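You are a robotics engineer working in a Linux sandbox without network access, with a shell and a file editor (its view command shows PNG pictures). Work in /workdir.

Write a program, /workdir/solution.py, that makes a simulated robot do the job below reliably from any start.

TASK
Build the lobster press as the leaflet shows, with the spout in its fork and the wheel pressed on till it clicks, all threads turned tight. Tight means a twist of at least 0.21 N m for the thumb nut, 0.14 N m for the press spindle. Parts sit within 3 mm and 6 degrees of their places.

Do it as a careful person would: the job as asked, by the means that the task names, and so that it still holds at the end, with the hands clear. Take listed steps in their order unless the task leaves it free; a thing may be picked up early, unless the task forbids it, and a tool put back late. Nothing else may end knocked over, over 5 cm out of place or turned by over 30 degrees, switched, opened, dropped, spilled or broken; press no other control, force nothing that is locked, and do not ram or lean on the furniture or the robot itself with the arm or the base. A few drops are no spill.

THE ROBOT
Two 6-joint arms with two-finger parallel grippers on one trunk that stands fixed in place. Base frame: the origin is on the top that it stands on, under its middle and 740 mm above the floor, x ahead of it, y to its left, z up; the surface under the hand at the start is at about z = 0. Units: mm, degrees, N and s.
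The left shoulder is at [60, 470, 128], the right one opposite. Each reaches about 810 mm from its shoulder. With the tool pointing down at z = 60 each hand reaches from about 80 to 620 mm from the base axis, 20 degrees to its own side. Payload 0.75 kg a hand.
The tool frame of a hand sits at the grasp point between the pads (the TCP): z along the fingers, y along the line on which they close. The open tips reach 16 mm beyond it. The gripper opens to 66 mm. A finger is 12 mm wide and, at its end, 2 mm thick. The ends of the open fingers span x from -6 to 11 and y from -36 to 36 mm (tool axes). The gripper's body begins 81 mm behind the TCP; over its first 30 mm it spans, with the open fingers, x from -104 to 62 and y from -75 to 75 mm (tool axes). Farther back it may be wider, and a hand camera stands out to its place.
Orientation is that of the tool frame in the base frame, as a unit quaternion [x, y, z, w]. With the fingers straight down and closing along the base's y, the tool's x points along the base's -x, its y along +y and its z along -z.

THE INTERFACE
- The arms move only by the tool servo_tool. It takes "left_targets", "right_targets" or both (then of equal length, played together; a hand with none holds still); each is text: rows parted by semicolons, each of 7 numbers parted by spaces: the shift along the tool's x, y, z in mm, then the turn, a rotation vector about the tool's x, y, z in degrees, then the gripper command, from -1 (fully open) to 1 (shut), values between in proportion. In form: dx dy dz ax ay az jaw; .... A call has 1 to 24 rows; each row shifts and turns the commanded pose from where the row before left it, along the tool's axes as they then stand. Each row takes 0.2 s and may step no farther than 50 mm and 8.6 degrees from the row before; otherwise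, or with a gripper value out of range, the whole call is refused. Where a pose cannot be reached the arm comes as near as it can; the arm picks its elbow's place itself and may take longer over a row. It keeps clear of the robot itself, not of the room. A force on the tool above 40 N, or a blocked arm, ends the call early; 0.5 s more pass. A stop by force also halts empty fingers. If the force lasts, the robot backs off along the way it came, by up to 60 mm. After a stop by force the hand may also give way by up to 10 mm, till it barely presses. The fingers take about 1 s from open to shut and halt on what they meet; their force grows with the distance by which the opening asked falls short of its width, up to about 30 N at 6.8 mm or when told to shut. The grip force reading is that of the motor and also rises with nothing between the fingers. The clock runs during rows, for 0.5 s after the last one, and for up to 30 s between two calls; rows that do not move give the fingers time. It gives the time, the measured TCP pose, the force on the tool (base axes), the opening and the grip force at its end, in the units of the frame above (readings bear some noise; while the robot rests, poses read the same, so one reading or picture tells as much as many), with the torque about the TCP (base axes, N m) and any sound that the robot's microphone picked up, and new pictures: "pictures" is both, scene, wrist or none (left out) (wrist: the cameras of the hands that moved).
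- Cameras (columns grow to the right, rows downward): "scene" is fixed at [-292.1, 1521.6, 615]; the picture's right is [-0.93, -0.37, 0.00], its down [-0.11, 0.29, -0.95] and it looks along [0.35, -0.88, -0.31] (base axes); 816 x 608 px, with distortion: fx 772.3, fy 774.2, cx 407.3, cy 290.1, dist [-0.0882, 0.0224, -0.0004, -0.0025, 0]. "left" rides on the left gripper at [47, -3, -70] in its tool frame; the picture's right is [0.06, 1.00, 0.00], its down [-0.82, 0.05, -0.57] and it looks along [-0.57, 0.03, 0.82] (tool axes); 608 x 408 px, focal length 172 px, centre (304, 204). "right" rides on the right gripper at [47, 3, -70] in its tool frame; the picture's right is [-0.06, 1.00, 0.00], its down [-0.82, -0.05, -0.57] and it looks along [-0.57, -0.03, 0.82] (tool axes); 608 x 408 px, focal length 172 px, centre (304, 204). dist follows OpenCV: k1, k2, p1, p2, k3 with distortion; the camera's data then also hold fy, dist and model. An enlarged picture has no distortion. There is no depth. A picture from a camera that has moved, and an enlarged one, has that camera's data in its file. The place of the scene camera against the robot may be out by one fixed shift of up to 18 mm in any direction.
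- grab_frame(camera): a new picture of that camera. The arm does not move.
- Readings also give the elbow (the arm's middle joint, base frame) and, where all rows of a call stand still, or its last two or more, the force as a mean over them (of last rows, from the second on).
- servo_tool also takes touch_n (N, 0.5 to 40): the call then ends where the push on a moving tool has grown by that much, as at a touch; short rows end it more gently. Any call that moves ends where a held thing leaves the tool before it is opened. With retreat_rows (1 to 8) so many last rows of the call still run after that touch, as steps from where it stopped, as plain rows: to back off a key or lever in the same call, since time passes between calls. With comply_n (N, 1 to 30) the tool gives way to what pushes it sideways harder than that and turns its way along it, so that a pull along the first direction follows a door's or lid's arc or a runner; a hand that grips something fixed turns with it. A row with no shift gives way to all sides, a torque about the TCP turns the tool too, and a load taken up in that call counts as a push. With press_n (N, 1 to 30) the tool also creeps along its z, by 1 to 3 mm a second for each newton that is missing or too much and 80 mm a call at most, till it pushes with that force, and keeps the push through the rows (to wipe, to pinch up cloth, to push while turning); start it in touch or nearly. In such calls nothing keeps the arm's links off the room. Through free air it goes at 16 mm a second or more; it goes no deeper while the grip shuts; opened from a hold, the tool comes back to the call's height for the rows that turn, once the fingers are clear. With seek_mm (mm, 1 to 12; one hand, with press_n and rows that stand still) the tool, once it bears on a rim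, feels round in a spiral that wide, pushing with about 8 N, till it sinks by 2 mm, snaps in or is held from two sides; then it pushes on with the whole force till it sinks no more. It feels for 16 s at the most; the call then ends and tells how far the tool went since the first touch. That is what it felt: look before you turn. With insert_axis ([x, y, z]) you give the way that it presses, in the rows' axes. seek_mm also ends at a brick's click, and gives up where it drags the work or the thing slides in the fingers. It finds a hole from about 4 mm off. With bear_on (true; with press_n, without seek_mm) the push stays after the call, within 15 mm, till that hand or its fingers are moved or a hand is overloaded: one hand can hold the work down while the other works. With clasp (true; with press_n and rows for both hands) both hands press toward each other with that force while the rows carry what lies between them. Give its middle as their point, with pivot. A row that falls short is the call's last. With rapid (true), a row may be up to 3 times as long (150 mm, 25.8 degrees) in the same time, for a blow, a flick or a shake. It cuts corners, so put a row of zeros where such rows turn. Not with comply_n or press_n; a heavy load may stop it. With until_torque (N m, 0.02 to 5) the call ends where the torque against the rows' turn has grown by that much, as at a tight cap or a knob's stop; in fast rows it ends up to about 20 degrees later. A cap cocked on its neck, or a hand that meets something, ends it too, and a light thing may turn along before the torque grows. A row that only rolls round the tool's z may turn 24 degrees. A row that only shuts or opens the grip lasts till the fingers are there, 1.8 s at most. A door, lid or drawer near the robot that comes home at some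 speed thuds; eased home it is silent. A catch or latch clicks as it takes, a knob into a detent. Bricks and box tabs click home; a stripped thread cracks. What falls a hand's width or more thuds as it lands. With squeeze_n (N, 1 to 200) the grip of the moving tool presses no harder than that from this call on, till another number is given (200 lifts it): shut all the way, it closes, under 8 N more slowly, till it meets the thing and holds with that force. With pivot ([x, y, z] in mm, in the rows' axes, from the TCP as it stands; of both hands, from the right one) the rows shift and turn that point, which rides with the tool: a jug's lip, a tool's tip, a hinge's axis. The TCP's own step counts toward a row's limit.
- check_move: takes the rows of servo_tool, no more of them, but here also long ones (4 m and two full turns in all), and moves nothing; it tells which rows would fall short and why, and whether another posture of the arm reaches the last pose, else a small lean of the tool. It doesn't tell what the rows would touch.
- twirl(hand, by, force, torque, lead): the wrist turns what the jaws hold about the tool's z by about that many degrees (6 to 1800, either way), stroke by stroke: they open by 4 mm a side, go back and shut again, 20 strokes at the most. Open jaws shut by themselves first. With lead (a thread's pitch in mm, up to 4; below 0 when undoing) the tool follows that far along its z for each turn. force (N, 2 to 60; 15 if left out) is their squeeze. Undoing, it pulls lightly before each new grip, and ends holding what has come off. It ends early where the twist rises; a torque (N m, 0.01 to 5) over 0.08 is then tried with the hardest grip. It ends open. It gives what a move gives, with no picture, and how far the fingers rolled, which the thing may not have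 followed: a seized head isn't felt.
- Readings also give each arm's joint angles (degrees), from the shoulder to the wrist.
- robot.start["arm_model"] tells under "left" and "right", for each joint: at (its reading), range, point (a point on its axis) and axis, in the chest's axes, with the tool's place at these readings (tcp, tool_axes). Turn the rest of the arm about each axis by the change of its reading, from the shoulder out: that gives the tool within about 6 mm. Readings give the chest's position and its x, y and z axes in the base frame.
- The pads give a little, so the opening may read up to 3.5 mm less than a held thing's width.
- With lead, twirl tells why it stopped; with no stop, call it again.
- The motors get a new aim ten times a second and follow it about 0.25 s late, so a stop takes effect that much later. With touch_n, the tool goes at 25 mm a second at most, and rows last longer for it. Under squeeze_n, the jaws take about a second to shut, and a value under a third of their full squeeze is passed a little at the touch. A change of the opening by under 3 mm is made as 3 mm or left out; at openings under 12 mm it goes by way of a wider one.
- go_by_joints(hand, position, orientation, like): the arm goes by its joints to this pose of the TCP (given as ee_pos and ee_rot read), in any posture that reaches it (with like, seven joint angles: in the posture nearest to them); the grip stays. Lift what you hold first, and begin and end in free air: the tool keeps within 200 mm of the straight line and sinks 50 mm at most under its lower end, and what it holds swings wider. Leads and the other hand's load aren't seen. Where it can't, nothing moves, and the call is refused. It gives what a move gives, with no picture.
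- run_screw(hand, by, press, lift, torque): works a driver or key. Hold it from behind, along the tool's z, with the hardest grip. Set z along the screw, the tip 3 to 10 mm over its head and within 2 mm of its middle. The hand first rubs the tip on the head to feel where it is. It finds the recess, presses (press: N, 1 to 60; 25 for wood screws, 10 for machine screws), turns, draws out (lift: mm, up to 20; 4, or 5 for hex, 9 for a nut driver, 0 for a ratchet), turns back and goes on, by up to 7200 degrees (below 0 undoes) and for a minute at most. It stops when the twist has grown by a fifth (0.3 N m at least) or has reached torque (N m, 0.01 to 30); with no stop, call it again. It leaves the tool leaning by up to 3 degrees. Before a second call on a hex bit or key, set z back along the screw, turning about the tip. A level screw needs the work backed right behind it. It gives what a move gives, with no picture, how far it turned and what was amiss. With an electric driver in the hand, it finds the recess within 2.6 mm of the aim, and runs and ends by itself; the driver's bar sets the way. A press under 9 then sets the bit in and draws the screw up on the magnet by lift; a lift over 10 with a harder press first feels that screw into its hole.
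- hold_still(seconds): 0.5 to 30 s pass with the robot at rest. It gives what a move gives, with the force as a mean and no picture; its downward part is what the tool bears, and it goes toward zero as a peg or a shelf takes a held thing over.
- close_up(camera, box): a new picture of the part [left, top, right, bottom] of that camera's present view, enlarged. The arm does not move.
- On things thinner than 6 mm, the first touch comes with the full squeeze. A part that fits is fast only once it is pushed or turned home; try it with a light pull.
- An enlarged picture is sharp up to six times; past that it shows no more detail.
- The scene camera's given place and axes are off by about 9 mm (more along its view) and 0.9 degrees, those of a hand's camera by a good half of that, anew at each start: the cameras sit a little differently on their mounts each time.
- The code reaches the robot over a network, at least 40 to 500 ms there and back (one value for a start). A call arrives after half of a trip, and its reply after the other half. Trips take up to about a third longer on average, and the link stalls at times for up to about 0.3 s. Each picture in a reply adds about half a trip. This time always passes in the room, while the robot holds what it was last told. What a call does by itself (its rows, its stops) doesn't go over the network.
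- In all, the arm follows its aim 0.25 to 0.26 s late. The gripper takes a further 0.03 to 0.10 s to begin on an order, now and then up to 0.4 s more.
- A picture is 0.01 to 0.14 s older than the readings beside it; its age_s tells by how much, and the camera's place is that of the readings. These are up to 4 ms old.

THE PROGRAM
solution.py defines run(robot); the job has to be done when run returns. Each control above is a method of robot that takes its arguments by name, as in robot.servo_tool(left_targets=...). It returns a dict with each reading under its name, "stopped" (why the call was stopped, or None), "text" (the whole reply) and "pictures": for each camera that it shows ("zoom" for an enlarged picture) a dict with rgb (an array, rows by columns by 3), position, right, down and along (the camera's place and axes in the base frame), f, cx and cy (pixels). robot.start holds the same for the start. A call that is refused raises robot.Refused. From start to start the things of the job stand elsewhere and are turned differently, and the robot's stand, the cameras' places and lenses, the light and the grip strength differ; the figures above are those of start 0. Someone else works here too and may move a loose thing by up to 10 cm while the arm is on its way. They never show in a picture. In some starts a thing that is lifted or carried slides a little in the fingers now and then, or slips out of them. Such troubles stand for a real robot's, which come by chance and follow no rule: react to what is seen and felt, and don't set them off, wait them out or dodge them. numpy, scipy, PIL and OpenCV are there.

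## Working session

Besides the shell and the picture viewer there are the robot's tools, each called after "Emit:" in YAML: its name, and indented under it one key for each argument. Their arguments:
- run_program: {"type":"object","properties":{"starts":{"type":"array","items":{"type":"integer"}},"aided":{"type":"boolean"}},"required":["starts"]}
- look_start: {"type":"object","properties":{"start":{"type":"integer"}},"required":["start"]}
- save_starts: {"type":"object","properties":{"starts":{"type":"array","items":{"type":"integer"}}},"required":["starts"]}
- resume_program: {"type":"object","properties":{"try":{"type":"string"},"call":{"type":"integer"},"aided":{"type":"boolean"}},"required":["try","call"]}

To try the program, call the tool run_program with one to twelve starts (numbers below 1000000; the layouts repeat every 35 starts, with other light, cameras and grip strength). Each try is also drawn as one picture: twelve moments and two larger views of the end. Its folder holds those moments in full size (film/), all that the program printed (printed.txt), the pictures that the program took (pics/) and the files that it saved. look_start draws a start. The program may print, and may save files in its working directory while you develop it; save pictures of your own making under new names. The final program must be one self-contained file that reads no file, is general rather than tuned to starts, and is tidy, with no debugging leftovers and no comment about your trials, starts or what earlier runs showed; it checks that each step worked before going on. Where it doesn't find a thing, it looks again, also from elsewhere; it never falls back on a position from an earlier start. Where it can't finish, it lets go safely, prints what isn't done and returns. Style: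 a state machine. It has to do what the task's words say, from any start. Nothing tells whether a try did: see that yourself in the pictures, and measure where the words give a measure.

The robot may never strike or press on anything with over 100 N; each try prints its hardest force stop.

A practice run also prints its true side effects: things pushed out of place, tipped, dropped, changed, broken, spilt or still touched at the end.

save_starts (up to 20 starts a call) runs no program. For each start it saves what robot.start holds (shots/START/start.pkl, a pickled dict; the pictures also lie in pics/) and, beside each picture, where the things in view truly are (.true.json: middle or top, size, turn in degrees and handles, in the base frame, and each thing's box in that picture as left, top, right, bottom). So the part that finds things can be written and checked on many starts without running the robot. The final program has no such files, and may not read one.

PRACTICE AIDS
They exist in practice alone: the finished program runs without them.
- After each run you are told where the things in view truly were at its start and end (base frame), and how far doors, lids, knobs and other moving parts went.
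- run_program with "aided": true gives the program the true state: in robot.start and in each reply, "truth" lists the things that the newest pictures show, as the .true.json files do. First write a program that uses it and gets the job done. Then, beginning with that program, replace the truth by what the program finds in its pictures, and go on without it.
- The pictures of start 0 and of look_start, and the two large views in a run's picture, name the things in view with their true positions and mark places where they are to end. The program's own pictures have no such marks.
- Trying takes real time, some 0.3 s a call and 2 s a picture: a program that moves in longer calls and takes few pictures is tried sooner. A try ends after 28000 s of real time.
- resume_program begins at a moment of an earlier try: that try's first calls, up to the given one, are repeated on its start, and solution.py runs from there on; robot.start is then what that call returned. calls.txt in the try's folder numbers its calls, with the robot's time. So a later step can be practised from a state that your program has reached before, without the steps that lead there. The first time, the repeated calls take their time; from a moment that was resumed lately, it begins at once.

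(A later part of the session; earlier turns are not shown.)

```bash
cd /workdir; cat dev/c_arm.py dev/d_parts.py
```

```text
from b_kin import *


# ------------------------------------------------------------------ the hands

def finger_edges(width):
    """The edges of the fingers that the hand's camera sees sharply, in tool axes."""
    lines = []
    for side in (-1, 1):
        ends = [((8.8, -0.07, 16), (-0.75, -0.07, 16), (0, 0, 1), 8),
                ((-0.75, -0.07, 16), (-22.7, 6.06, -43.8), (-1, 0, 0), 30),
                ((8.8, 2, 16), (16, 16.9, -18.8), (1, 0, 0), 20)]
        lines += [(*(np.add([a, b], (0, width / 2, 0)) * (1, side, 1)), out, count) for a, b, out, count in ends]
    return Model(Wire(lines))


def finger_screen(width):
    """What the fingers and their rail hide from the hand's camera, in tool axes."""
    tip = box((-1.4, 9.4), (-0.6, 2.5), (16.6,)) + box((-27,), (6.2, 26), (-54,)) + box((18.5,), (4.5, 22), (-30,))
    root = box((18,), (4.5, 22), (-30,)) + box((31.5,), (6, 27.5), (-48, -60)) + box((-26, 22), (7, 29), (-55, -80))
    blocks = [np.add(corners, (0, width / 2, 0)) * (1, side, 1)
              for side in (-1, 1) for corners in (tip + box((18,), (7, 26), (-60,)), root)]
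    return Model(*(Block(b, step=99) for b in blocks + [box((-30, 30), (-76, 76), (-110, -79))]))


def camera_of(picture):
    axes = np.column_stack([picture["right"], picture["down"], picture["along"]])
    return pose(picture["position"], Rotation.from_matrix(axes).as_matrix())


def between(A, B, step=8.0, degrees=3.0):
    """Poses on the straight way from A to B, without A."""
    d = gap(A, B)
    count = int(max(np.linalg.norm(d[:3]) / step, np.degrees(np.linalg.norm(d[3:])) / degrees)) + 1
    return np.array([nudged(A, d * (k + 1) / count) for k in range(count)])


def shifted(T, shift):
    return pose(T[:3, 3] + shift, T[:3, :3])


class Arm:
    """One arm with its gripper and camera. Its poses are true ones: the readings plus the joints' offsets."""

    PLAY = np.radians([0.14, 0.66, 0.44, 0.18, 0.2, 0.24])

    def __init__(self, robot, name):
        self.robot, self.name = robot, name
        self.linkage = Linkage(robot.start["arm_model"][name], np.array(robot.start["chest position"]))
        self.read = self.aim = self.linkage.first
        self.offsets = np.zeros(6)
        self.jaw, self.load = -1.0, None
        self.lens = {key: robot.start["pictures"][name][key] for key in ("f", "cx", "cy")}
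        self.told_mount = inverse(self.linkage.forward(self.read)) @ camera_of(robot.start["pictures"][name])
        self.mount = self.told_mount
        self.note(robot.start)

    @property
    def joints(self):
        return self.read + self.offsets

    @property
    def tool(self):
        return self.linkage.forward(self.joints)

    def note(self, reply):
        name = self.name
        tool = pose(reply[name + "_ee_pos"], Rotation.from_quat(reply[name + "_ee_rot"]).as_matrix())
        q = self.linkage.angles(reply[name + "_joint angles"])
        J = self.linkage.jacobian(q) * np.array([1, 1, 1, 700, 700, 700])[:, None]
        miss = gap(self.linkage.forward(q), tool) * [1, 1, 1, 700, 700, 700]
        self.read = q + np.linalg.solve(J.T @ J + 200.0 ** 2 * np.eye(6), J.T @ miss)
        self.width = reply[name + "_gripper_width"]
        self.force = np.array(reply.get(name + "_mean force") or reply[name + "_contact_force"])
        self.torque = np.array(reply[name + "_wrist_torque"])
        self.reply = reply

    def paced(self, path, speed):
        """Picks joint angles for rows of about `speed` mm, with gentle ends, from a closely spaced path."""
        path = np.vstack([self.joints, path])
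        poses = self.linkage.forward(path)
        steps = np.array([gap(a, b) for a, b in zip(poses, poses[1:])])
        cost = np.maximum(np.linalg.norm(steps[:, :3], axis=1) / speed,
                          np.degrees(np.linalg.norm(steps[:, 3:], axis=1)) / 8.0)
        rows = np.r_[0, np.cumsum(cost + 1e-6)]
        ease = [0.5] if rows[-1] > 1.5 else []
        lengths = np.r_[ease, np.ones(int(np.ceil(rows[-1] - 2 * sum(ease)))), ease]
        at = np.cumsum(lengths) / lengths.sum() * rows[-1]
        return np.column_stack([np.interp(at, rows, joint) for joint in path.T])

    def aims(self, path):
        """Commands that take the joints along the path: each leads its joint by the play that friction leaves."""
        path, lead, aims = path - self.offsets, np.zeros(6), []
        for q, step in zip(path, np.diff(path, axis=0, prepend=[self.read])):
            rate = np.clip(step * len(path) / np.radians(0.1), -1, 1)
            lead = rate + 0.6 * lead * (1 - np.abs(rate))
            aims.append(q + self.PLAY * lead)
        return np.array(aims)

    def play(self, aims, jaws=None, **options):
        """Sends rows through these commanded joint angles; gives the reason of a stop, or None."""
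        targets = zip(self.linkage.forward(aims), [self.jaw] * len(aims) if jaws is None else jaws)
        poses, jaws = [self.linkage.forward(self.aim)], []
        for T, jaw in targets:
            way = between(poses[-1], T, 49.5, 8.5)
            poses, jaws = poses + list(way), jaws + [jaw] * len(way)
        for first in range(0, len(jaws), 24):
            rows = []
            for a, b, jaw in zip(poses[first:], poses[first + 1:first + 25], jaws[first:]):
                step = inverse(a) @ b
                rows.append(" ".join(f"{v:.4f}" for v in (*step[:3, 3], *np.degrees(turn_of(step[:3, :3])), jaw)))
            reply = self.robot.servo_tool(**{self.name + "_targets": ";".join(rows)}, **options)
            self.note(reply)
            self.jaw, self.aim = jaws[first + len(rows) - 1], self.linkage.solve(poses[first + len(rows)])
            stop = reply["stopped"] or next((s for s in reply["text"].split("\n") if "out of reach" in s), None)
            if stop:
                self.aim = self.aim_after_stop(poses[first:first + 25], stop)
                return stop
        return None

    def aim_after_stop(self, poses, reason):
        if "on the row's line" not in reason:
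            return self.read
        way = np.vstack([between(a, b, 0.3) for a, b in zip(poses, poses[1:])])
        miss = np.linalg.norm(way[:, :3, 3] - self.linkage.forward(self.read)[:3, 3], axis=1)
        return self.linkage.solve(way[miss.argmin()])

    def follow(self, path, speed=46.0, free=True, **options):
        """Moves along closely spaced joint angles. In free air, what is left over tells where the command lies."""
        aims, expected = self.aims(self.paced(path, speed)), self.read
        for aim in aims:
            expected = np.clip(expected, aim - self.PLAY, aim + self.PLAY)
        stop = self.play(aims, **options)
        if free and not stop:
            far = np.abs(path[-1] - path[0]).max() > 0.1
            self.aim = self.aim + (0.8 if far else 0.55) * np.clip(self.read - expected, -0.02, 0.02)
        return stop

    def go(self, T, speed=30.0, **options):
        """Moves straight to a pose."""
        return self.follow(self.linkage.solve(between(self.tool, T)), speed, **options)

    def settle(self, T, within=0.7, point=(0, 0, 0), tries=4):
        """Corrects the pose till this point of the tool lies within so many mm of its place, sideways above all."""
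        for _ in range(tries):
            miss = apply(T, point) - apply(self.tool, point)
            if np.linalg.norm(miss * [1, 1, 0.4]) < within and np.linalg.norm(gap(self.tool, T)[3:]) < 0.012:
                return
            self.go(T)

    def grip(self, width, rows=1, **options):
        """Opens or shuts the fingers to a width while the arm stands still."""
        self.play([self.aim] * rows, [1 - width / 33.0] * rows, **options)

    def window(self, points, margin=6.0):
        """The part of the camera's picture that holds these points, in the picture's own proportions."""
        c = apply(inverse(self.tool @ self.mount), points)
        half = np.array([self.lens["cx"], self.lens["cy"]])
        pixels = np.clip(half + self.lens["f"] * c[:, :2] / np.maximum(c[:, 2:], 5), 0, 2 * half)
        low, high = pixels.min(0) - margin, pixels.max(0) + margin
        size = half * np.clip(((high - low) / (2 * half)).max(), 0.2, 1)
        middle = np.clip((low + high) / 2, size, 2 * half - size)
        return [int(round(v)) for v in (*(middle - size), *(middle + size))]

    def look(self, points=None):
        """A new picture from the hand's camera, enlarged on these points."""
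        if points is None:
            return self.view(self.robot.grab_frame(camera=self.name)["pictures"][self.name])
        return self.view(self.robot.close_up(camera=self.name, box=self.window(points))["pictures"]["zoom"])

    def view(self, picture):
        read = self.linkage.solve(camera_of(picture) @ inverse(self.told_mount))
        view = View(picture, None)
        view.arm, view.read, view.fingers = self, read, finger_screen(self.width)
        return self.place(view)

    def place(self, view):
        """Sets where the view's camera and fingers were, by what is now known of the arm."""
        view.tool = self.linkage.forward(view.read + self.offsets)
        view.camera, view.screens = view.tool @ self.mount, [(view.fingers, view.tool)]
        return view
from c_arm import *


# ------------------------------------------------------------------ the parts

SHARP = True
PLATE_TOP, ROD_SPAN, ROD_TOP = 22.0, 85.0, 184.0
TRAY_FLOOR = 4.0
BRASS, STEEL = (0.35, 9), (-0.42, 0.3)


class Solid:
    """Something to keep clear of: a box with three half sizes, or with two, a rectangle swept round a circle."""

    def __init__(self, centre, half, R=None, circle=0.0):
        self.frame, self.half, self.circle = pose(centre, R), np.array(half, float), circle
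        self.back = inverse(self.frame)

    def distance(self, points):
        p = apply(self.back, points)
        if len(self.half) == 2:
            p = np.stack([np.hypot(p[..., 0], p[..., 1]) - self.circle, p[..., 2]], -1)
        out = np.abs(p) - self.half
        return np.linalg.norm(np.maximum(out, 0), axis=-1) + np.minimum(out.max(-1), 0)

    def skin(self):
        axes = [np.linspace(-h, h, int(h / 10) + 2) for h in self.half]
        if len(axes) == 3:
            return apply(self.frame, box(*axes))
        radius = self.circle + self.half[0]
        ring = [radius * level(a) for a in np.linspace(0, 360, 4 * int(radius / 16 + 2), endpoint=False)]
        return apply(self.frame, [p + z * UP for p in ring for z in axes[1]])


def drum(radius, low, high, x=0.0, y=0.0):
    return Solid((x, y, (low + high) / 2), (radius, (high - low) / 2))


def tube(inner, outer, low, high):
    return Solid((0, 0, (low + high) / 2), ((outer - inner) / 2, (high - low) / 2), circle=(outer + inner) / 2)


def cuboid(x, y, z):
    ranges = np.array([x, y, z], float)
    return Solid(ranges.mean(1), np.abs(ranges[:, 1] - ranges[:, 0]) / 2)


class Kind:
    """A kind of thing: how it looks, what room it takes, and after how many degrees of turn it is like itself."""

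    def __init__(self, name, shapes, solids, warmth=(-9, 9), period=0, weight=0.0):
        self.name, self.model, self.solids, self.warmth, self.period = name, Model(*shapes), solids, warmth, period
        self.weight, self.skin = weight, np.vstack([s.skin() for s in solids])
        self.corners = np.array(box(*zip(self.skin.min(0), self.skin.max(0))))
        self.middle = self.corners.mean(0)
        self.size = np.linalg.norm(self.skin - self.middle, axis=1).max()

    def rests(self, tilts):
        """Poses at all headings in which the thing lies on the origin, tipped over by these angles."""
        poses = []
        for tilt in tilts:
            R = about((0, 1, 0), tilt)
            T = pose(-R @ self.middle * [1, 1, 0] - UP * (self.skin @ R[2]).min(), R)
            span = 360 if tilt % 180 else self.period
            count = int(np.radians(span) * self.size / 8) + 1
            poses += [upright((0, 0, 0), span * k / count) @ T for k in range(count)]
        return poses


def gable(frame, length, thickness, shoulder, height, ridge):
    """A lug with a chamfered top."""
    corners = box((-thickness, thickness), (-length, length), (0, shoulder))
    return Block(corners + box((-ridge, ridge), (1.7 - length, length - 1.7), (height,)), frame, step=3)


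def base_kind():
    plate = Block(box((-104.6, 104.6), (-60.5, 60.5), (7.9, PLATE_TOP - 4.8)), step=6, margin=2, rounding=4.8)
    lugs = [gable(upright(level(a) * 50.75 + UP * PLATE_TOP, a), 8, 3.8, 6.5, 10, 2) for a in (45, 135, 218, -38)]
    fork = [gable(pose((x, -56, PLATE_TOP)), 6, 2.9, 16.3, 20, 1.3) for x in (-10.5, 10.5)]
    rod = [(3.9, PLATE_TOP, SHARP), (3.9, 171.2, SHARP), (3.9, ROD_TOP - 2), (2.9, ROD_TOP, SHARP), (0, ROD_TOP)]
    ends = (-ROD_SPAN, ROD_SPAN)
    solids = [cuboid((-110, 110), (-66, 66), (0, PLATE_TOP)), tube(47, 56, 0, 32), cuboid((-14, 14), (-62, -50), (0, 42))]
    return Kind("base", [plate, *lugs, *fork, *(Lathe(rod, pose((x, 0, 0))) for x in ends)],
                solids + [drum(4, 0, ROD_TOP, x) for x in ends], period=360)


def pot_kind():
    body = Lathe([(0, 0), (46, 0, SHARP), (46, 62, SHARP), (43, 62, SHARP), (43, 4), (0, 4)])
    handle = Block(box((-4.4, 4.4), (47.5, 72), (44.5, 57.3)), margin=1, step=2.5, rounding=2)
    spout = Lathe([(5.7, 46), (5.7, 68), (0, 68)], pose((0, 0, 15), about((1, 0, 0), 90)))
    solids = [tube(43, 46, 0, 62), cuboid((-6, 6), (46, 73), (43, 60)), cuboid((-6, 6), (-84, -46), (6, 22))]
    return Kind("pot", [body, handle, spout], solids, BRASS, 360, 3.4)


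def basket_kind():
    body = Lathe([(0, 0), (41.5, 0, SHARP), (41.5, 84, SHARP), (38.3, 84, SHARP), (38.3, 50), (0, 50)])
    return Kind("basket", [body], [tube(38.3, 41.5, 0, 84), drum(39, 0, 60)], weight=3.3)


def plunger_kind():
    body = Lathe([(0, 0), (37, 0, SHARP), (37, 4, SHARP), (11, 7.6, SHARP), (11, 41), (10.4, 41.6, SHARP), (0, 41.6)])
    return Kind("plunger", [body], [drum(37, 0, 7), drum(11, 0, 42)], STEEL, weight=2.0)


def column_kind():
    foot = [(4.4, 1.6, SHARP), (6, 0, SHARP), (12.5, 0, SHARP), (12.5, 8, SHARP), (8.5, 11), (10.8, 16), (8.7, 21),
            (9.6, 44)]
    head = [(p[0], 135 - p[1], *p[2:]) for p in foot[::-1]]
    return Kind("column", [Lathe(foot + [(9.9, 67.5)] + head + [foot[0][:2]])], [drum(12.5, 0, 135)], BRASS,
                weight=3.6)


def yoke_kind():
    def boss(x, radius, height, bore, mouth):
        return Lathe([(bore, 1.5), (mouth, 0, SHARP), (radius, 0, SHARP), (radius, height, SHARP),
                      (mouth, height, SHARP), (bore, height - 1.5, SHARP), (bore, 1.5)], pose((x, 0, 0)), step=3)

    ends = (-ROD_SPAN, ROD_SPAN)
    bars = [Block(box((15 * s, 76 * s), (-8.5, 8.5), (0.8, 13.4)), margin=3, keep=lambda a: abs(a[0]) > 0.5)
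            for s in (-1, 1)]
    bosses = [boss(0, 19.8, 22, 6.4, 8), *(boss(x, 14, 14, 4.5, 6) for x in ends)]
    solids = [drum(19.8, 0, 22), cuboid(ends, (-8.5, 8.5), (0, 14)), *(drum(14, 0, 14, x) for x in ends)]
    return Kind("yoke", bosses + bars, solids, STEEL, 180, 4.5)


def nut_kind():
    body = Lathe([(0, 0), (13.7, 0, SHARP), (13.7, 15), (13.2, 15), (13.2, 16, SHARP), (11.15, 16, SHARP), (0, 16)],
                 step=2.5)
    return Kind("nut", [body, Dome(11.15, 11.3, 16)], [drum(14, 0, 16), drum(10, 16, 27.5)], BRASS, weight=1.0)


def spindle_kind():
    shaft = [(0, 0), (3.8, 0), (5, 1.2, SHARP), (5, 34.4), (5.9, 36), (5, 46), (5, 47)]
    collar = [(14.8, 47, SHARP), (14.8, 63), (14.1, 64, SHARP)]
    peg = [(3.9, 64, SHARP), (3.9, 78.5, SHARP), (2.4, 80, SHARP), (0, 80)]
    solids = [drum(5, 0, 47), drum(15, 47, 64), drum(4, 64, 80)]
    return Kind("spindle", [Lathe(shaft + collar + peg, step=2.5)], solids, STEEL, weight=1.5)


def wheel_kind():
    hub = Lathe([(0, 0), (11.8, 0, SHARP), (11.8, 28.5), (11, 29.3, SHARP), (0, 29.3)], step=3)
    spokes = [Lathe([(2.6, 11.8), (2.6, 36)], pose((0, 0, 15), about(UP, a) @ about((0, 1, 0), 90)))
              for a in range(0, 360, 60)]
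    return Kind("wheel", [hub, Torus(40, 4, 15), *spokes], [drum(12, 0, 30), drum(46, 11, 19)], BRASS, 60, 2.5)


def tray_kind(name, period, shapes=(), solids=()):
    corners = np.array([(125, 135, 13), (-125, 135, 13), (-125, -135, 13), (125, -135, 13)])
    sides = list(zip(corners, np.roll(corners, -1, 0)))
    rim = Wire([(a + 0.06 * (b - a), b + 0.06 * (a - b), unit(np.cross(b - a, UP)), 25) for a, b in sides])
    walls = [Solid((a + b) / 2 * (0.985, 0.985, 0.55), np.abs(b - a) / 2 + (2.5, 2.5, 7)) for a, b in sides]
    return Kind(name, [rim, *shapes], [cuboid((-124, 124), (-134, 134), (0, TRAY_FLOOR)), *walls, *solids],
                period=period)


def drainer_kind():
    rests = [((x - 4, x + 4), (-17, 27), (TRAY_FLOOR, 14)) for x in (-50, 50)]
    socket = Lathe([(12.5, TRAY_FLOOR), (12.5, 34, SHARP), (5.5, 34, SHARP), (5.5, 20)], pose((75, 90, 0)))
    return tray_kind("drainer", 360, [socket, *(Block(box(*r), keep=lambda a: abs(a[1]) > 0.5) for r in rests)],
                     [*(cuboid(*r) for r in rests), drum(12.5, 0, 34, 75, 90), *(drum(4, 0, 34, x, 90) for x in (-75, 0))])


def leaflet_kind():
    board = [(x, y + dy, z) for x in (-210, 210) for y, z in ((-95, 2), (36, 265)) for dy in (0, 1)]
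    foot = Block(box((-210, 210), (-90, 96), (0, 2)), keep=lambda a: False)
    slab = Solid((0, -12, 124), (210, 20, 147), about((1, 0, 0), -26.5))
    return Kind("leaflet", [Block(board, step=10), foot], [slab, cuboid((-210, 210), (-10, 96), (0, 130))], period=360)


TRAY, DRAINER, LEAFLET = tray_kind("tray", 180), drainer_kind(), leaflet_kind()
BASE, POT, BASKET, PLUNGER, COLUMN = base_kind(), pot_kind(), basket_kind(), plunger_kind(), column_kind()
YOKE, NUT, SPINDLE, WHEEL = yoke_kind(), nut_kind(), spindle_kind(), wheel_kind()


class Group:
    """Several things seen as one model in a given frame."""

    def __init__(self, things, frame):
        self.members = [(thing.kind.model, inverse(frame) @ thing.T) for thing in things]

    def all_edges(self, eye):
        parts = []
        for model, T in self.members:
            points, sight, outward = model.all_edges(apply(inverse(T), eye))
            parts.append((apply(T, points), sight @ T[:3, :3].T, outward @ T[:3, :3].T))
        return tuple(np.vstack(column) for column in zip(*parts))

    def hides(self, points, eye):
        hidden = np.zeros(len(points), bool)
        for model, T in self.members:
            hidden[~hidden] = model.hides(apply(inverse(T), points[~hidden]), apply(inverse(T), eye))
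        return hidden


class Thing:
    """A thing in the room, at its pose."""

    def __init__(self, kind, T):
        self.kind, self.T = kind, T

    @property
    def middle(self):
        return apply(self.T, self.kind.middle)

    @property
    def skin(self):
        return apply(self.T, self.kind.skin)

    @property
    def bounds(self):
        corners = apply(self.T, self.kind.corners)
        return corners.min(0), corners.max(0)

    def distance(self, points):
        local = apply(inverse(self.T), points)
        return np.min([solid.distance(local) for solid in self.kind.solids], axis=0)
```

```bash
cd /workdir; cat dev/e_room.py dev/f_calib.py dev/g_find.py
```

```text
from d_parts import *


# ------------------------------------------------------------------ keeping clear

class Trouble(Exception):
    """A step cannot go on as planned."""


def hand_balls(width):
    """Balls (x, y, z, radius in tool axes) that together hold the hand."""
    finger = [(14, (1, 4, 7), 1.7), (9, (0, 4, 7.5), 2.3), (2, (-2.5, 3, 8.5), 3.4), (-7, (-4, 3, 9), 5),
              (-19, (-7, 2, 10), 6.8), (-33, (-10, 2, 13), 8.5), (-50, (-14, 3, 20), 11), (-68, (-14, 2, 18), 12)]
    balls = [(x, side * (width / 2 + 0.1 * (16 - z) + r - 0.4), z, r)
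             for side in (-1, 1) for z, xs, r in finger for x in xs]
    balls += [(x, y, -95, 19) for x in (-14, 14) for y in (-60, -36, -12, 12, 36, 60)]
    balls += [(x, 0, -116, 29) for x in (-78, -50)] + [(-93, y, z, 14) for y in (-14, 14) for z in (-103, -129)]
    balls += [(51, 0, -73, 14), (38, 0, -80, 14)] + [(0, 0, z, 42) for z in (-135, -168, -200)]
    return np.array(balls)


def arm_balls(arm):
    """A few large balls, in the room's axes, that together hold an arm's forearm and hand."""
    elbow, wrist, tool = arm.linkage.chain(arm.joints)
    hand = np.array([(0, 0, -25, 55), (0, 0, -90, 85), (-65, 0, -115, 50), (0, 0, -160, 55)])
    return np.vstack([np.c_[apply(tool, hand[:, :3]), hand[:, 3]], np.c_[np.linspace(wrist, elbow, 6), [50] * 6]])


class Room:
    """The things on the counter, and ways for the arms among them."""

    def __init__(self, arms):
        stands = [drum(75, 0, 150, *arm.linkage.shoulder[:2]) for arm in arms] + [drum(50, 0, 400, 10)]
        walls = [cuboid((730, 760), (-600, 600), (0, 700)), cuboid((-100, 740), (-625, -595), (0, 700))]
        self.arms, self.things = arms, [Thing(Kind("room", [], stands + walls), np.eye(4))]

    def gaps(self, arm, joints, width=None, skip=(), load=None):
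        """For each posture, how far each ball of the arm and each point of a load (in tool axes) is from everything."""
        elbow, wrist, tool = arm.linkage.chain(joints)
        balls = hand_balls(arm.width if width is None else width)
        if load is not None:
            balls = np.vstack([balls, np.c_[load, np.zeros(len(load))]])
        points = balls[:, :3] @ np.swapaxes(tool[:, :3, :3], 1, 2) + tool[:, None, :3, 3]
        forearm = wrist[:, None] + np.linspace(0.15, 1, 6)[:, None] * (elbow - wrist)[:, None]
        corner = arm.linkage.shoulder + arm.linkage.upper * (spun(2, joints[:, 0]) @ spun(1, joints[:, 1]))[..., 2]
        points, radii = np.concatenate([points, forearm, corner[:, None]], 1), np.r_[balls[:, 3], [38] * 6, 22]
        gaps = np.minimum(points[..., 2] - radii, 40)
        radii = np.broadcast_to(radii, gaps.shape)
        for thing in self.things:
            near = ((points + radii[..., None] > thing.bounds[0] - 40)
                    & (points - radii[..., None] < thing.bounds[1] + 40)).all(-1)
            if thing not in skip and near.any():
                gaps[near] = np.minimum(gaps[near], thing.distance(points[near]) - radii[near])
        for other in self.arms:
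            if other is not arm and other not in skip and np.abs(points[..., 1] - other.tool[1, 3]).min() < 280:
                for *centre, radius in arm_balls(other):
                    gaps = np.minimum(gaps, np.linalg.norm(points - centre, axis=-1) - radii - radius)
        return gaps

    def clearance(self, arm, joints, width=None, skip=(), load=None):
        return self.gaps(arm, joints, width, skip, load).min(1)

    def way(self, arm, T):
        """Joint angles for a way to this pose: up, across and down, as low as keeps well clear."""
        linkage, ends = arm.linkage, (arm.tool, T)
        skip, load = ((arm.load.thing,), apply(arm.load.T, arm.load.thing.kind.skin)) if arm.load else ((), None)
        wanted = min(24.0, *(self.clearance(arm, linkage.solve(np.array(ends)), None, skip, load) - 1.5))
        best = (-np.inf, None)
        for height in np.arange(min(E[2, 3] for E in ends), 440, 35):
            up, down = (linkage.solve(between(E, raised(linkage, E, height))) for E in ends)
            count = int(np.abs(down[-1] - up[-1]).max() / 0.02) + 2
            path = np.vstack([up, np.linspace(up[-1], down[-1], count), down[::-1], linkage.solve(T)])
            clear = self.clearance(arm, path[::2], None, skip, load).min()
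            if np.abs(np.diff(path, axis=0)).max() < 0.5:
                best = max(best, (clear, path), key=lambda option: option[0])
            if best[0] >= wanted:
                break
        if best[0] < min(wanted, 5.0):
            raise Trouble(f"the {arm.name} arm finds no clear way")
        return best[1]

    def travel(self, arm, T, speed=46.0):
        stop = arm.follow(self.way(arm, T), speed)
        if stop:
            raise Trouble(f"the {arm.name} arm was stopped on its way: {stop}")

    def vantage(self, arm, point, distance, yaw=0.0, lean=10.0, roll=0.0):
        """A free pose, as like the given one as can be, from which the camera sees the point beyond the fingers.

        The yaw counts from the line between the arm's shoulder and the point.
        """
        outward = heading(point - arm.linkage.shoulder)
        options = [(y, t, r, d) for y in (0, -20, 20, -45, 45) for t in (0, 10, -10, 22, 35, 50)
                   for r in (0, -30, 30) for d in (0, 40, 90)]
        axes = np.array([facing(outward + yaw + y, lean + t) @ about(UP, roll + r) for y, t, r, _ in options])
        poses = np.array([pose(point - R @ (arm.mount[:3, 3] + UP * (distance + option[3])), R)
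                          for R, option in zip(axes, options)])
        joints = arm.linkage.solve(poses)
        cost = arm.linkage.strain(joints) + (np.abs(options) / [60, 30, 90, 80]).sum(1)
        for k in np.argsort(cost)[:np.isfinite(cost).sum()]:
            if self.clearance(arm, joints[k:k + 1])[0] > 30:
                return poses[k]
        return None


def raised(linkage, T, height):
    """The pose lifted to at least this height, and drawn toward the shoulder as far as the reach asks."""
    rise = max(height - T[2, 3], 0.0)
    wrist = T[:3, 3] - linkage.hand * T[:3, 2] - linkage.shoulder
    reach = max(0.96 * (linkage.upper + linkage.fore), np.linalg.norm(wrist))
    beyond = np.hypot(*wrist[:2]) - np.sqrt(max(reach ** 2 - (wrist[2] + rise) ** 2, 150.0 ** 2))
    return shifted(T, UP * rise - level(heading(wrist)) * max(beyond, 0.0))
from e_room import *


# ------------------------------------------------------------------ calibration

def brass(tone):
    """How yellow these logarithmic colours are."""
    return np.minimum(tone[..., 0], tone[..., 1] + 0.15) - tone[..., 2]


def rotated(R, information, pull):
    """Information and pull about a nudge, in other axes."""
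    both = np.kron(np.eye(2), R)
    return both @ information @ both.T, both @ pull


class Calibration:
    """Finds the joints' offsets and the cameras' mounts from pictures of the fingers and of the press base."""

    OFFSETS = np.radians([1.5, 0.8, 0.8, 2.0, 2.0, 2.0])

    def __init__(self, arms, base):
        self.arms, self.base, self.views, self.mounts = arms, base, [], {}

    def find_mount(self, arm, view):
        """Sets the camera's mount by where the fingers show in its picture."""
        view.camera, view.screens = arm.told_mount, []
        shifts = np.array(box(*[np.arange(-18, 18.1, 2)] * 3))
        model = finger_edges(arm.width)
        start = pose(shifts[sweep(view, model, np.eye(4), shifts, 2).argmax()])
        fit = refine([view], model, start, belief(6, 0.5), expected=np.eye(4))
        if fit.share < 0.5:
            raise Trouble(f"the {arm.name} camera does not show the fingers")
        arm.mount = inverse(fit.T) @ arm.told_mount
        self.mounts[arm] = inverse(fit.T), 0.3 * fit.information + belief(6, 0.5)

    def add(self, view, reach, yaws):
        """Looks for the base in a new view, so far round its supposed place; tells whether it showed."""
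        poses = [self.base.T @ upright((0, 0, 0), yaw) for yaw in yaws]
        step = 4 if reach < 60 else 8
        fit = search(view, BASE.model, poses, lattice(reach, step), step, belief(12, 3), keep=3 if reach < 60 else 6)
        if fit.share < 0.5 or fit.count < 100:
            return False
        prongs = np.array([(x, -56, 40) for x in (-10.5, 10.5)])
        turned = fit.T @ upright((0, 0, 0), 180)
        shine = [brass(view.sample(view.tone, view.pixels(apply(T, prongs))[None])).mean() for T in (fit.T, turned)]
        if reach >= 60 and shine[1] > shine[0]:
            fit = refine([view], BASE.model, turned, belief(12, 3), spreads=(3, 2, 1.5, 1.2))
        if not self.views:
            self.base.T = upright(fit.T[:3, 3] * [1, 1, 0], heading(fit.T[:3, 0]))
        self.record(view, fit)
        self.views.append(view)
        self.solve()
        return True

    def record(self, view, fit):
        """Keeps the base's pose before the camera, and how sure it is, given the camera's own small jitter."""
        view.base = inverse(view.camera) @ fit.T
        information, pull = rotated(view.camera[:3, :3].T, 0.25 * fit.information, 0.25 * fit.pull)
        arm = np.eye(6)
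        arm[:3, 3:] = np.cross(view.base[:3, 3], np.eye(3))
        damping = np.linalg.inv(np.eye(6) + information @ arm @ np.linalg.inv(belief(0.3, 0.06)) @ arm.T)
        view.information, view.pull, view.share = damping @ information, damping @ pull, fit.share

    def polish(self):
        """Measures all views again from the present solution."""
        for spreads in ((4, 2.5, 1.5, 1.2), (2, 1.2)):
            for view in self.views:
                self.record(view, refine([view], BASE.model, self.base.T, belief(3, 0.7), spreads=spreads))
            self.solve()

    def solve(self):
        for _ in range(4):
            size = 12 * len(self.arms) + 3
            H, g = np.diag(np.full(size, 1e-6)), np.zeros(size)
            for i, arm in enumerate(self.arms):
                joints, mount = slice(12 * i, 12 * i + 6), slice(12 * i + 6, 12 * i + 12)
                found, information = self.mounts[arm]
                H[joints, joints] += np.diag(self.OFFSETS ** -2)
                g[joints] -= arm.offsets * self.OFFSETS ** -2
                H[mount, mount] += information
                g[mount] += information @ gap(arm.mount @ inverse(arm.told_mount), found)
            for view in self.views:
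                i = self.arms.index(view.arm)
                columns = np.r_[12 * i:12 * i + 12, size - 3:size]
                miss = self.miss(view, np.zeros(15))
                J = np.column_stack([self.miss(view, d) - miss for d in 1e-5 * np.eye(15)]) / 1e-5
                H[np.ix_(columns, columns)] += J.T @ view.information @ J
                g[columns] += J.T @ (view.pull - view.information @ miss)
            d = np.linalg.solve(H, g)
            for i, arm in enumerate(self.arms):
                arm.offsets, arm.mount, base = self.changed(arm, np.r_[d[12 * i:12 * i + 12], d[-3:]])
            self.base.T = base
        for view in self.views:
            view.arm.place(view)

    def changed(self, arm, d):
        mount = nudged(arm.mount @ inverse(arm.told_mount), d[6:12]) @ arm.told_mount
        return arm.offsets + d[:6], mount, nudged(self.base.T, np.r_[d[12:14], 0, 0, 0, d[14]])

    def miss(self, view, d):
        offsets, mount, base = self.changed(view.arm, d)
        return gap(view.base, inverse(view.arm.linkage.forward(view.read + offsets) @ mount) @ base)
from f_calib import *


# ------------------------------------------------------------------ finding things

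def grade(views, kind, T, others):
    """How well the pictures bear out a thing at this pose, by its edges and its colour: from 0 to 1."""
    clear, colours, whole = [], [], 1
    for view in views:
        _, _, pixels, normals = view.outline(kind.model, T, others)
        if len(pixels) > 3:
            strength = view.contrast(pixels, normals, 7)
            edge, around = strength[:, 6:9].max(1), strength[:, [0, 1, 2, 3, 4, 10, 11, 12, 13, 14]].mean(1)
            clear.append(np.maximum(edge - 0.8 * around - 0.01, 0) / (edge + 0.03))
            inside = view.sample(view.tone, (pixels - 2.5 * normals)[None])[0]
            colours.append(inside[:, 0] - inside[:, 2])
            whole = max(whole, len(view.outline(kind.model, T, whole=True)[0]))
    if not clear:
        return 0.0
    clear, colours = np.concatenate(clear), np.concatenate(colours)
    fitting = np.mean((colours > kind.warmth[0]) & (colours < kind.warmth[1]))
    return float(clear.sum() / max(len(clear), 0.6 * whole) * min(fitting / 0.7, 1))


def candidates(view, kind, rests, region, step):
    """Scores and poses at which the picture's edges suggest the thing, the best one for each tile and heading."""
    tile = max(140.0, 1.5 * kind.size)
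    counts = np.ceil((region[1] - region[0]) / tile).astype(int)
    size = (region[1] - region[0]) / counts
    shifts = lattice(size.max() / 2, step)
    shifts = shifts[(np.abs(shifts[:, :2]) < size / 2 + step).all(1)]
    found = []
    for index in np.ndindex(*counts):
        centre = np.r_[region[0] + size * (np.array(index) + 0.5), TRAY_FLOOR * (kind.size < 150)]
        seen = shifts[view.inside(view.pixels(centre + shifts + UP * kind.middle[2] / 2), -kind.size / 4)]
        for T in rests if len(seen) else ():
            T = shifted(T, centre)
            scores = sweep(view, kind.model, T, seen, step, 80)
            for _ in range(2):
                found.append((scores.max(), shifted(T, seen[scores.argmax()]), view))
                scores = np.where(np.linalg.norm(seen - seen[scores.argmax()], axis=1) < 20, -1, scores)
    return found


def hunt(views, kind, tilts, region, others, prior, keep=6):
    """The best grade and pose of a thing of this kind within a region (lowest and highest x and y)."""
    step, region = np.clip(kind.size / 16, 4, 10), np.array(region, float)
    found = [c for view in views for c in candidates(view, kind, kind.rests(tilts), region, step)]
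    tried, best = [], (0.0, None)
    for _, T, view in sorted(found, key=lambda c: -c[0]):
        if any(np.linalg.norm(gap(T, U) * [1, 1, 1, *[kind.size] * 3]) < 3 * step for U in tried):
            continue
        tried.append(T)
        width = np.clip(step * view.f / view.local(T[:3, 3])[2], 3, 10)
        near = refine([view], kind.model, T, prior, others, np.geomspace(width, 2, 4)).T
        near = refine(views, kind.model, near, prior, others, (5, 3, 2, 1.5), expected=T).T
        best = max(best, (grade(views, kind, near, others), near), key=lambda option: option[0])
        if len(tried) == keep:
            break
    return best


def explain(views, thing):
    """Takes a found thing's edges out of the search for the others."""
    for view in views:
        edge_maps(view)
        view.clear &= ~view.covered([(thing.kind.model, thing.T)])
```

```bash
cd /workdir; cat dev/h_grip.py dev/i_work.py dev/j_screw.py
```

```text
from g_find import *


# ------------------------------------------------------------------ choosing grips

PINCH = np.array([3.0, 0.0, 10.0])
BACK_OFF = 70.0
HOVER = 40.0


def pinching(point, R, depth=0.0):
    """The tool's pose with these axes that pinches at a point, reaching `depth` mm further past it."""
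    return pose(point - R @ (PINCH - depth * UP), R)


class Grips:
    """The ways to hold a kind of thing: tool poses in its frame, and how little each is liked."""

    def __init__(self, options, width, opening, turns):
        self.poses, self.costs = (np.array(column) for column in zip(*options))
        self.width, self.opening = width, opening
        self.turns = np.array([upright((0, 0, 0), yaw) for yaw in turns])


def rim_grips(radius, height, places, turns):
    options = [(pinching(radius * level(a) + height * UP, facing(a + side, lean)), (lean / 25) ** 2)
               for a in places for side in (-90, 90) for lean in (0, -12, 12, -24, 24)]
    return Grips(options, 3.0, 24.0, turns)


def round_grips(width, heights, leans, turns=range(0, 360, 15), yaws=(0,), opening=None):
    """Grips across a round body; heights and leans map to their costs."""
    options = [(pinching(height * UP, facing(yaw, lean)), heights[height] + leans[lean] + (wrap(2 * yaw) / 120) ** 2)
               for height in heights for lean in leans for yaw in yaws]
    return Grips(options, width, opening or width + 18.0, turns)


def column_grips():
    """Grips from which the camera sees the column's foot are liked best."""
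    seeing = [(85, 35), (85, 45), (70, 40), (70, 50), (70, 58), (55, 65)]
    blind = [(100, lean) for lean in (55, 70, -55, -70)]
    options = [(pinching(h * UP, facing(0, lean)), 3.0 * ((h, lean) in blind)) for h, lean in seeing + blind]
    return Grips(options, 19.0, 37.0, range(0, 360, 15))


def leaning(most, step, scale):
    return {lean: (lean / scale) ** 2 for lean in range(-most, most + 1, step)}


GRIPS = {
    POT: rim_grips(44.5, 42, [a for a in range(0, 360, 15) if abs(a - 90) > 25], (0,)),
    BASKET: rim_grips(40, 75, (0,), range(0, 360, 15)),
    PLUNGER: round_grips(22, {26: 0}, leaning(30, 10, 25)),
    COLUMN: column_grips(),
    YOKE: round_grips(39.6, {11: 0}, leaning(40, 10, 35), (0, 180), range(-45, 46, 15), 56.0),
    NUT: Grips([(pinching(9 * UP, facing(0, lean)) @ pose((2.5, 0, 0)), abs(lean) / 3) for lean in (0, -10, 10, -20, 20)],
               27.2, 40.0, range(0, 360, 15)),
    SPINDLE: round_grips(29.5, {55.5: 0}, leaning(110, 10, 90)),
    WHEEL: round_grips(23.6, {25: 0}, leaning(20, 10, 15), range(0, 360, 30)),
}


class Plan:
    """Which arm takes a thing by which grip (the tool's pose in its frame), and at which pose it is to end."""

    def __init__(self, cost, arm, grip, end):
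        self.cost, self.arm, self.grip, self.end = cost, arm, grip, end


def backed(T, distance):
    return T @ pose((0, 0, -distance))


def lifted(T, height):
    return pose(UP * height) @ T


def effort(room, arm, poses, thing, rise):
    """The cost of coming to these tool poses along the fingers and of going so far up from them with the thing."""
    flat = poses.reshape(-1, 4, 4)
    joints = arm.linkage.solve(np.array([flat, backed(flat, BACK_OFF / 2), backed(flat, BACK_OFF), lifted(flat, rise)]))
    cost = arm.linkage.strain(joints).max(0) + arm.linkage.burden(joints[[0, 3]], thing.kind.weight).max(0)
    cost[np.abs(joints - joints[0]).max((0, 2)) > 1.3] = np.inf
    for q, margin in zip(joints, (0.0, 3.0, 6.0)):
        able = np.flatnonzero(np.isfinite(cost))
        if len(able):
            gaps = room.gaps(arm, q[able], GRIPS[thing.kind].opening, (thing, *room.arms)) - margin
            crowding = 0.25 * (np.maximum(1 - gaps / 10, 0) ** 2).sum(1)
            cost[able] += np.where(gaps.min(1) > 0.7, crowding, np.inf)
    return cost.reshape(poses.shape[:-2])


def plans(room, thing, start, lift, ends, drop):
    """For each arm, the best way to carry a thing from a pose to one of several others, if there is any."""
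    grips, found = GRIPS[thing.kind], []
    held = grips.turns[None] @ grips.poses[:, None]
    goals = (np.array(ends)[:, None] @ grips.turns).reshape(-1, 4, 4)
    for arm in room.arms:
        taking = effort(room, arm, start @ held, thing, lift)
        able = np.flatnonzero(np.isfinite(taking).any(1))
        if len(able):
            leaving = effort(room, arm, goals @ grips.poses[able, None], thing, drop + HOVER)
            costs = grips.costs[able] + taking[able].min(1) + leaving.min(1)
            k = costs.argmin()
            turn_in = taking[able[k]].argmin()
            end = goals[leaving[k].argmin()] @ inverse(grips.turns[turn_in])
            found.append(Plan(costs[k], arm, held[able[k], turn_in], end))
    return sorted((plan for plan in found if np.isfinite(plan.cost)), key=lambda plan: plan.cost)


def resting_places(room, thing):
    """Poses on the bare counter between the arms in which the thing may be put down: one list for each place."""
    tilt = angle(thing.T[:3, 2], UP) if thing.kind is SPINDLE else 0.0
    rests = thing.kind.rests([tilt if tilt > 45 else 101.0] if thing.kind is SPINDLE else [0])
    rests, places = rests[::max(len(rests) // 8, 1)], []
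    for spot in box(range(170, 460, 20), range(-60, 160, 20), (0,)):
        poses = np.array([shifted(T, spot) for T in rests])
        skins = thing.kind.skin @ np.swapaxes(poses[:, :3, :3], 1, 2) + poses[:, None, :3, 3]
        free = np.min([other.distance(skins).min(1) for other in room.things if other is not thing], axis=0)
        if free.max() > 18:
            reach = max(np.linalg.norm(spot - arm.linkage.shoulder * [1, 1, 0]) for arm in room.arms)
            places.append((reach - 2.5 * min(free.max(), 60) - 0.8 * min(spot[0], 230), spot, poses[free > 18]))
    chosen = []
    for _, spot, poses in sorted(places, key=lambda place: place[0]):
        if all(np.linalg.norm(np.subtract(spot, other)) > 35 for other, _ in chosen):
            chosen.append((spot, poses))
    return [poses for _, poses in chosen[:6]]


def route(room, thing, lift, seats, drop):
    """The plan for a thing's next leg, and whether that ends at a seat and not at a place on the counter."""
    options = [(plan.cost, plan, True) for plan in plans(room, thing, thing.T, lift, seats, drop)]
    for poses in resting_places(room, thing) if not options or options[0][0] > 4 else ():
        for first in plans(room, thing, thing.T, lift, poses, 0)[:1]:
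            for second in plans(room, thing, first.end, 25, seats, drop)[:1]:
                options.append((max(first.cost, second.cost) + 2.5, first, False))
    return min(options, key=lambda option: option[0], default=(np.inf, None, False))
from h_grip import *


# ------------------------------------------------------------------ taking and setting down

class Hold:
    """A thing in the fingers, with its pose in the tool's frame."""

    def __init__(self, thing, T):
        self.thing, self.T = thing, T


def pivoted(T, point, R):
    return pose(point - R @ point, R) @ T


class Bench:
    """The two arms and all that is known of the counter."""

    def __init__(self, robot):
        self.arms = [Arm(robot, name) for name in ("left", "right")]
        self.room = Room(self.arms)
        self.base = Thing(BASE, upright((300, 70, 0)))
        self.built = [self.base]

    def screens(self, *skip):
        """The posed models that may stand between a camera and what it looks at."""
        return [(t.kind.model, t.T) for t in self.room.things if t not in skip and t.kind not in (TRAY, DRAINER)]

    def floor(self, point):
        """The height of what bears a thing at this point."""
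        on_tray = any(t.kind in (TRAY, DRAINER) and t.distance(point * [1, 1, 0]) < 0.5 for t in self.room.things)
        return TRAY_FLOOR * on_tray

    def use(self, arm):
        """Parks the other arm at its own side."""
        for other in self.arms:
            rest = pose(other.linkage.shoulder * [1, 0.95, 0] + [290, 0, 280], facing(0))
            if other is not arm and np.linalg.norm(gap(other.tool, rest)[:3]) > 30:
                self.room.travel(other, rest)

    def recheck(self, arm, thing):
        """Looks closely at a thing where it is thought to lie; tells whether it is there."""
        view, kind = arm.look(thing.middle + 1.25 * (thing.skin - thing.middle)), thing.kind
        start, prior = thing.T, belief(8, 4, 6, 3)
        if kind in (POT, BASKET, PLUNGER, COLUMN, NUT) and angle(start[:3, 2], UP) < 6:
            start = upright((*start[:2, 3], self.floor(start[:3, 3])), heading(start[:3, 0]))
            prior = belief(8, 0.3, 6, 0.6)
        yaws = (-6, 0, 6) if kind.period or angle(start[:3, 2], UP) > 45 else (0,)
        poses = [pivoted(start, thing.middle, about(UP, yaw)) for yaw in yaws]
        fit = search(view, kind.model, poses, lattice(12, 1.5), 1.5, prior, self.screens(thing))
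        if grade([view], kind, fit.T, self.screens(thing)) < 0.25:
            return False
        thing.T = fit.T
        return True

    def take(self, thing, plan, lift):
        """Grips a thing as planned and lifts it."""
        arm, grips = plan.arm, GRIPS[thing.kind]
        self.use(arm)
        self.room.travel(arm, backed(thing.T @ plan.grip, BACK_OFF))
        for _ in range(3):
            if not self.recheck(arm, thing):
                raise Trouble(f"the {thing.kind.name} is not where it was")
            goal = thing.T @ plan.grip
            if np.linalg.norm(gap(arm.tool, backed(goal, BACK_OFF))[:3]) < 8:
                break
            arm.go(backed(goal, BACK_OFF))
        arm.grip(grips.opening)
        arm.go(backed(goal, 28))
        arm.settle(backed(goal, 28), 1.5)
        arm.go(goal, touch_n=14)
        arm.settle(goal, 0.9, PINCH, 3)
        hold = Hold(thing, inverse(arm.tool) @ thing.T)
        arm.grip(0)
        if not grips.width - 6 < arm.width < grips.width + 3:
            raise Trouble(f"the fingers missed the {thing.kind.name}")
        arm.load = hold
        arm.go(lifted(arm.tool, lift), 15)
        self.inspect(arm)

    def inspect(self, arm):
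        """Finds how the held thing sits in the fingers."""
        hold = arm.load
        model, T = hold.thing.kind.model, arm.tool @ hold.T
        view = arm.look(apply(T, hold.thing.kind.skin))
        poses = [view.tool @ pivoted(hold.T, PINCH, turn(np.radians([a, b, 0])))
                 for a in (-6, -3, 0, 3, 6) for b in (-8, -4, 0, 4, 8)]
        shifts = lattice(4, 1, view.tool[:3, 0], view.tool[:3, 2])
        if hold.thing.kind is NUT:
            poses = [view.tool @ hold.T]
        fit = search(view, model, poses, shifts, 1.5, belief(3, 0.5 if hold.thing.kind is NUT else 4))
        if fit.share < 0.35:
            raise Trouble(f"the {hold.thing.kind.name} does not show in the fingers")
        hold.T, hold.thing.T = inverse(view.tool) @ fit.T, fit.T

    def sight(self, arm, points):
        """Looks at these points of the press; gives the shift from where the press is known to where it shows."""
        view = arm.look(points)
        held = [(arm.load.thing.kind.model, view.tool @ arm.load.T)] if arm.load else []
        centre = pose(points.mean(0))
        group = Group(self.built, centre)
        fit = search(view, group, [centre], lattice(6, 1.5), 1.5, belief(3, 0.3, 0.5, 1.0), held)
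        if fit.count < 30:
            return np.eye(4)
        if fit.share < 0.35:
            raise Trouble("the press does not show where it stood")
        return fit.T @ inverse(centre)

    def lower(self, arm, goal, touch=9.0):
        """Goes down to a little below a pose; gives how far above that pose the hand has ended."""
        for _ in range(10):
            before = arm.tool[2, 3]
            stop = arm.go(lifted(goal, -2.5), 12, free=False, touch_n=touch)
            left = arm.tool[2, 3] - goal[2, 3]
            if left < 1.0 or before - arm.tool[2, 3] < 1.0:
                break
        return left

    def seek(self, arm, force=8.0, reach=6.0):
        """Presses the held thing down and feels round for the opening."""
        down = [float(v) for v in -arm.tool[2, :3]]
        arm.play([arm.aim] * 3, press_n=force, seek_mm=reach, insert_axis=down)
        arm.aim = arm.read

    def insert(self, arm, end, drop, hover=HOVER):
        """Carries the held thing over its place and lowers it there, `drop` mm from where it begins to enter."""
        hold = arm.load
        self.room.travel(arm, lifted(end @ inverse(hold.T), drop + HOVER), 36)
        self.inspect(arm)
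        arm.settle(lifted(end @ inverse(hold.T), drop + hover), 2.0 if hover < HOVER else 8.0)
        mouth = apply(lifted(end, drop), hold.thing.kind.corners * [1, 1, 0] + np.array(box(*[(-22, 22)] * 3)))
        goal = self.sight(arm, mouth) @ end @ inverse(hold.T)
        arm.go(lifted(goal, drop + 6))
        arm.settle(lifted(goal, drop + 6), 0.6, hold.T[:3, 3], 6)
        if drop > 40 and self.lower(arm, lifted(goal, drop - 8)) < 4:
            self.lower(arm, lifted(goal, 8), 20.0)
        return self.lower(arm, goal)

    def release(self, arm):
        """Opens the fingers and draws them back."""
        thing = arm.load.thing
        thing.T, arm.load = arm.tool @ arm.load.T, None
        arm.grip(GRIPS[thing.kind].opening)
        arm.go(backed(arm.tool, BACK_OFF), 20)
        arm.grip(66)

    def put_down(self, arm, end):
        """Sets the held thing on the counter."""
        self.room.travel(arm, lifted(end @ inverse(arm.load.T), HOVER), 36)
        self.inspect(arm)
        goal = end @ inverse(arm.load.T)
        arm.go(lifted(goal, 12))
        arm.settle(lifted(goal, 12), 3.0)
        self.lower(arm, lifted(goal, -4), 5.0)
from i_work import *


# ------------------------------------------------------------------ threads

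class Thread:
    """A screwed part's pitch, travel and last height, where it is gripped (mm), and the twist it is given (N m)."""

    def __init__(self, pitch, travel, seat, grip, twist):
        self.pitch, self.travel, self.seat, self.grip, self.twist = pitch, travel, seat, grip, twist


THREADS = {NUT: Thread(1.5, 9.0, 171.0, 13.0, 0.33), SPINDLE: Thread(4.0, 12.0, 132.0, 60.0, 0.24)}
NOTCH = 4
ROUND = np.array([upright((0, 0, 0), -a) for a in range(0, 720, NOTCH)])


def arcs(room, arm, thing, grip):
    """For each heading of a grip round a thing's axis, how far the hand can turn clockwise from there."""
    poses = thing.T @ ROUND @ grip
    joints = arm.linkage.solve(np.array([poses, lifted(poses, -THREADS[thing.kind].travel)]))
    able = arm.linkage.strain(joints).max(0) + arm.linkage.burden(joints[0], 0) < 0.5
    able &= room.clearance(arm, joints[0], GRIPS[thing.kind].opening, (thing, *room.arms)) > 0.5
    able = able[1:] & able[:-1] & (np.abs(np.diff(joints[0], axis=0)).max(1) < 0.35)
    spans = np.zeros(len(ROUND))
    for k in np.flatnonzero(able)[::-1]:
        spans[k] = spans[k + 1] + NOTCH
    return spans


class Strokes:
    """A hand that turns a thing about its upright axis, to and fro between two headings."""

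    def __init__(self, arm, thing, grip, first, last):
        self.arm, self.thing, self.grip, self.first, self.last = arm, thing, grip, first, last
        self.thread, self.at, self.turned = THREADS[thing.kind], (first + last) / 2, 0.0

    @staticmethod
    def best(room, thing):
        """The strokes that are longest for the least lean of the hand."""
        options = []
        for arm in room.arms:
            for lean in (0, -8, 8, -15, 15, -22, 22, -28, 28):
                grip = pinching(THREADS[thing.kind].grip * UP, facing(0, lean)) @ pose((2.5, 0, 0))
                spans = arcs(room, arm, thing, grip)
                strokes = Strokes(arm, thing, grip, NOTCH * spans.argmax(), NOTCH * spans.argmax() + spans.max())
                if spans.max() > 30:
                    entry = arm.linkage.strain(arm.linkage.solve(backed(strokes.pose(strokes.at), 45)))
                    options.append((200 / spans.max() + abs(lean) / 15 + entry, strokes))
        cost, strokes = min(options, key=lambda option: option[0], default=(np.inf, None))
        if not np.isfinite(cost):
            raise Trouble(f"neither hand can turn the {thing.kind.name}")
        return strokes

    def pose(self, heading, sink=0.0):
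        return lifted(self.thing.T, max(-sink, self.thread.seat - self.thing.T[2, 3])) @ upright((0, 0, 0), -heading) @ self.grip

    @property
    def twist(self):
        along = self.arm.tool[:3, 2]
        return float(self.arm.torque @ along / along[2])

    def swing(self, to, pitch=0.0, **options):
        """Moves the hand round the axis to a heading, sinking by the pitch; tells whether it was stopped."""
        headings = np.linspace(self.at, to, int(abs(to - self.at) / 3) + 2)[1:]
        poses = np.array([self.pose(a, pitch * (a - self.at) / 360) for a in headings])
        stop = self.arm.follow(self.arm.linkage.solve(poses), free=not pitch, **options)
        if stop:
            to = headings[np.argmin([np.linalg.norm(gap(T, self.arm.tool)[3:]) for T in poses])]
        step, self.at = to - self.at, to
        if pitch:
            self.thing.T = lifted(self.thing.T, max(-pitch * step / 360, self.thread.seat - self.thing.T[2, 3]))
            self.turned += step
            self.centre()
        return stop

    def centre(self):
        """Shut fingers hold the axis midway between them."""
        tool = self.arm.tool
        across = tool[:3, 1] * [1, 1, 0]
        self.thing.T = shifted(self.thing.T, across * (across @ (tool[:3, 3] - self.pose(self.at)[:3, 3])))

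    def regrip(self):
        grips = GRIPS[self.thing.kind]
        self.arm.grip(grips.opening)
        if self.swing(self.first, until_torque=0.2):
            raise Trouble(f"the open fingers met something beside the {self.thing.kind.name}")
        self.arm.settle(self.pose(self.first), 1.0, PINCH, 3)
        self.arm.grip(0)
        if abs(self.arm.width - grips.width) > 3.5:
            raise Trouble(f"the fingers missed the {self.thing.kind.name}")
        self.centre()

    def tighten(self):
        """Turns the thing till it resists with the twist that is wanted."""
        thread, peak, snug = self.thread, 0.0, False
        self.regrip()
        while self.turned < 360 * (thread.travel / thread.pitch + 2.5):
            if self.at > self.last - 6:
                self.regrip()
            if snug:
                self.swing(self.at + 3, thread.pitch)
            else:
                snug = self.swing(self.last, thread.pitch, until_torque=0.13) or self.twist > 0.12
            peak = max(peak, self.twist)
            say(f'    #{self.arm.robot.n} at {self.at:.0f} turned {self.turned:.0f} twist {self.twist:.2f} w {self.arm.width} F {self.arm.force} M {self.arm.torque} c {self.thing.T[:3,3]}')
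            if peak > thread.twist:
                return
        raise Trouble(f"the {self.thing.kind.name} does not come tight")
```

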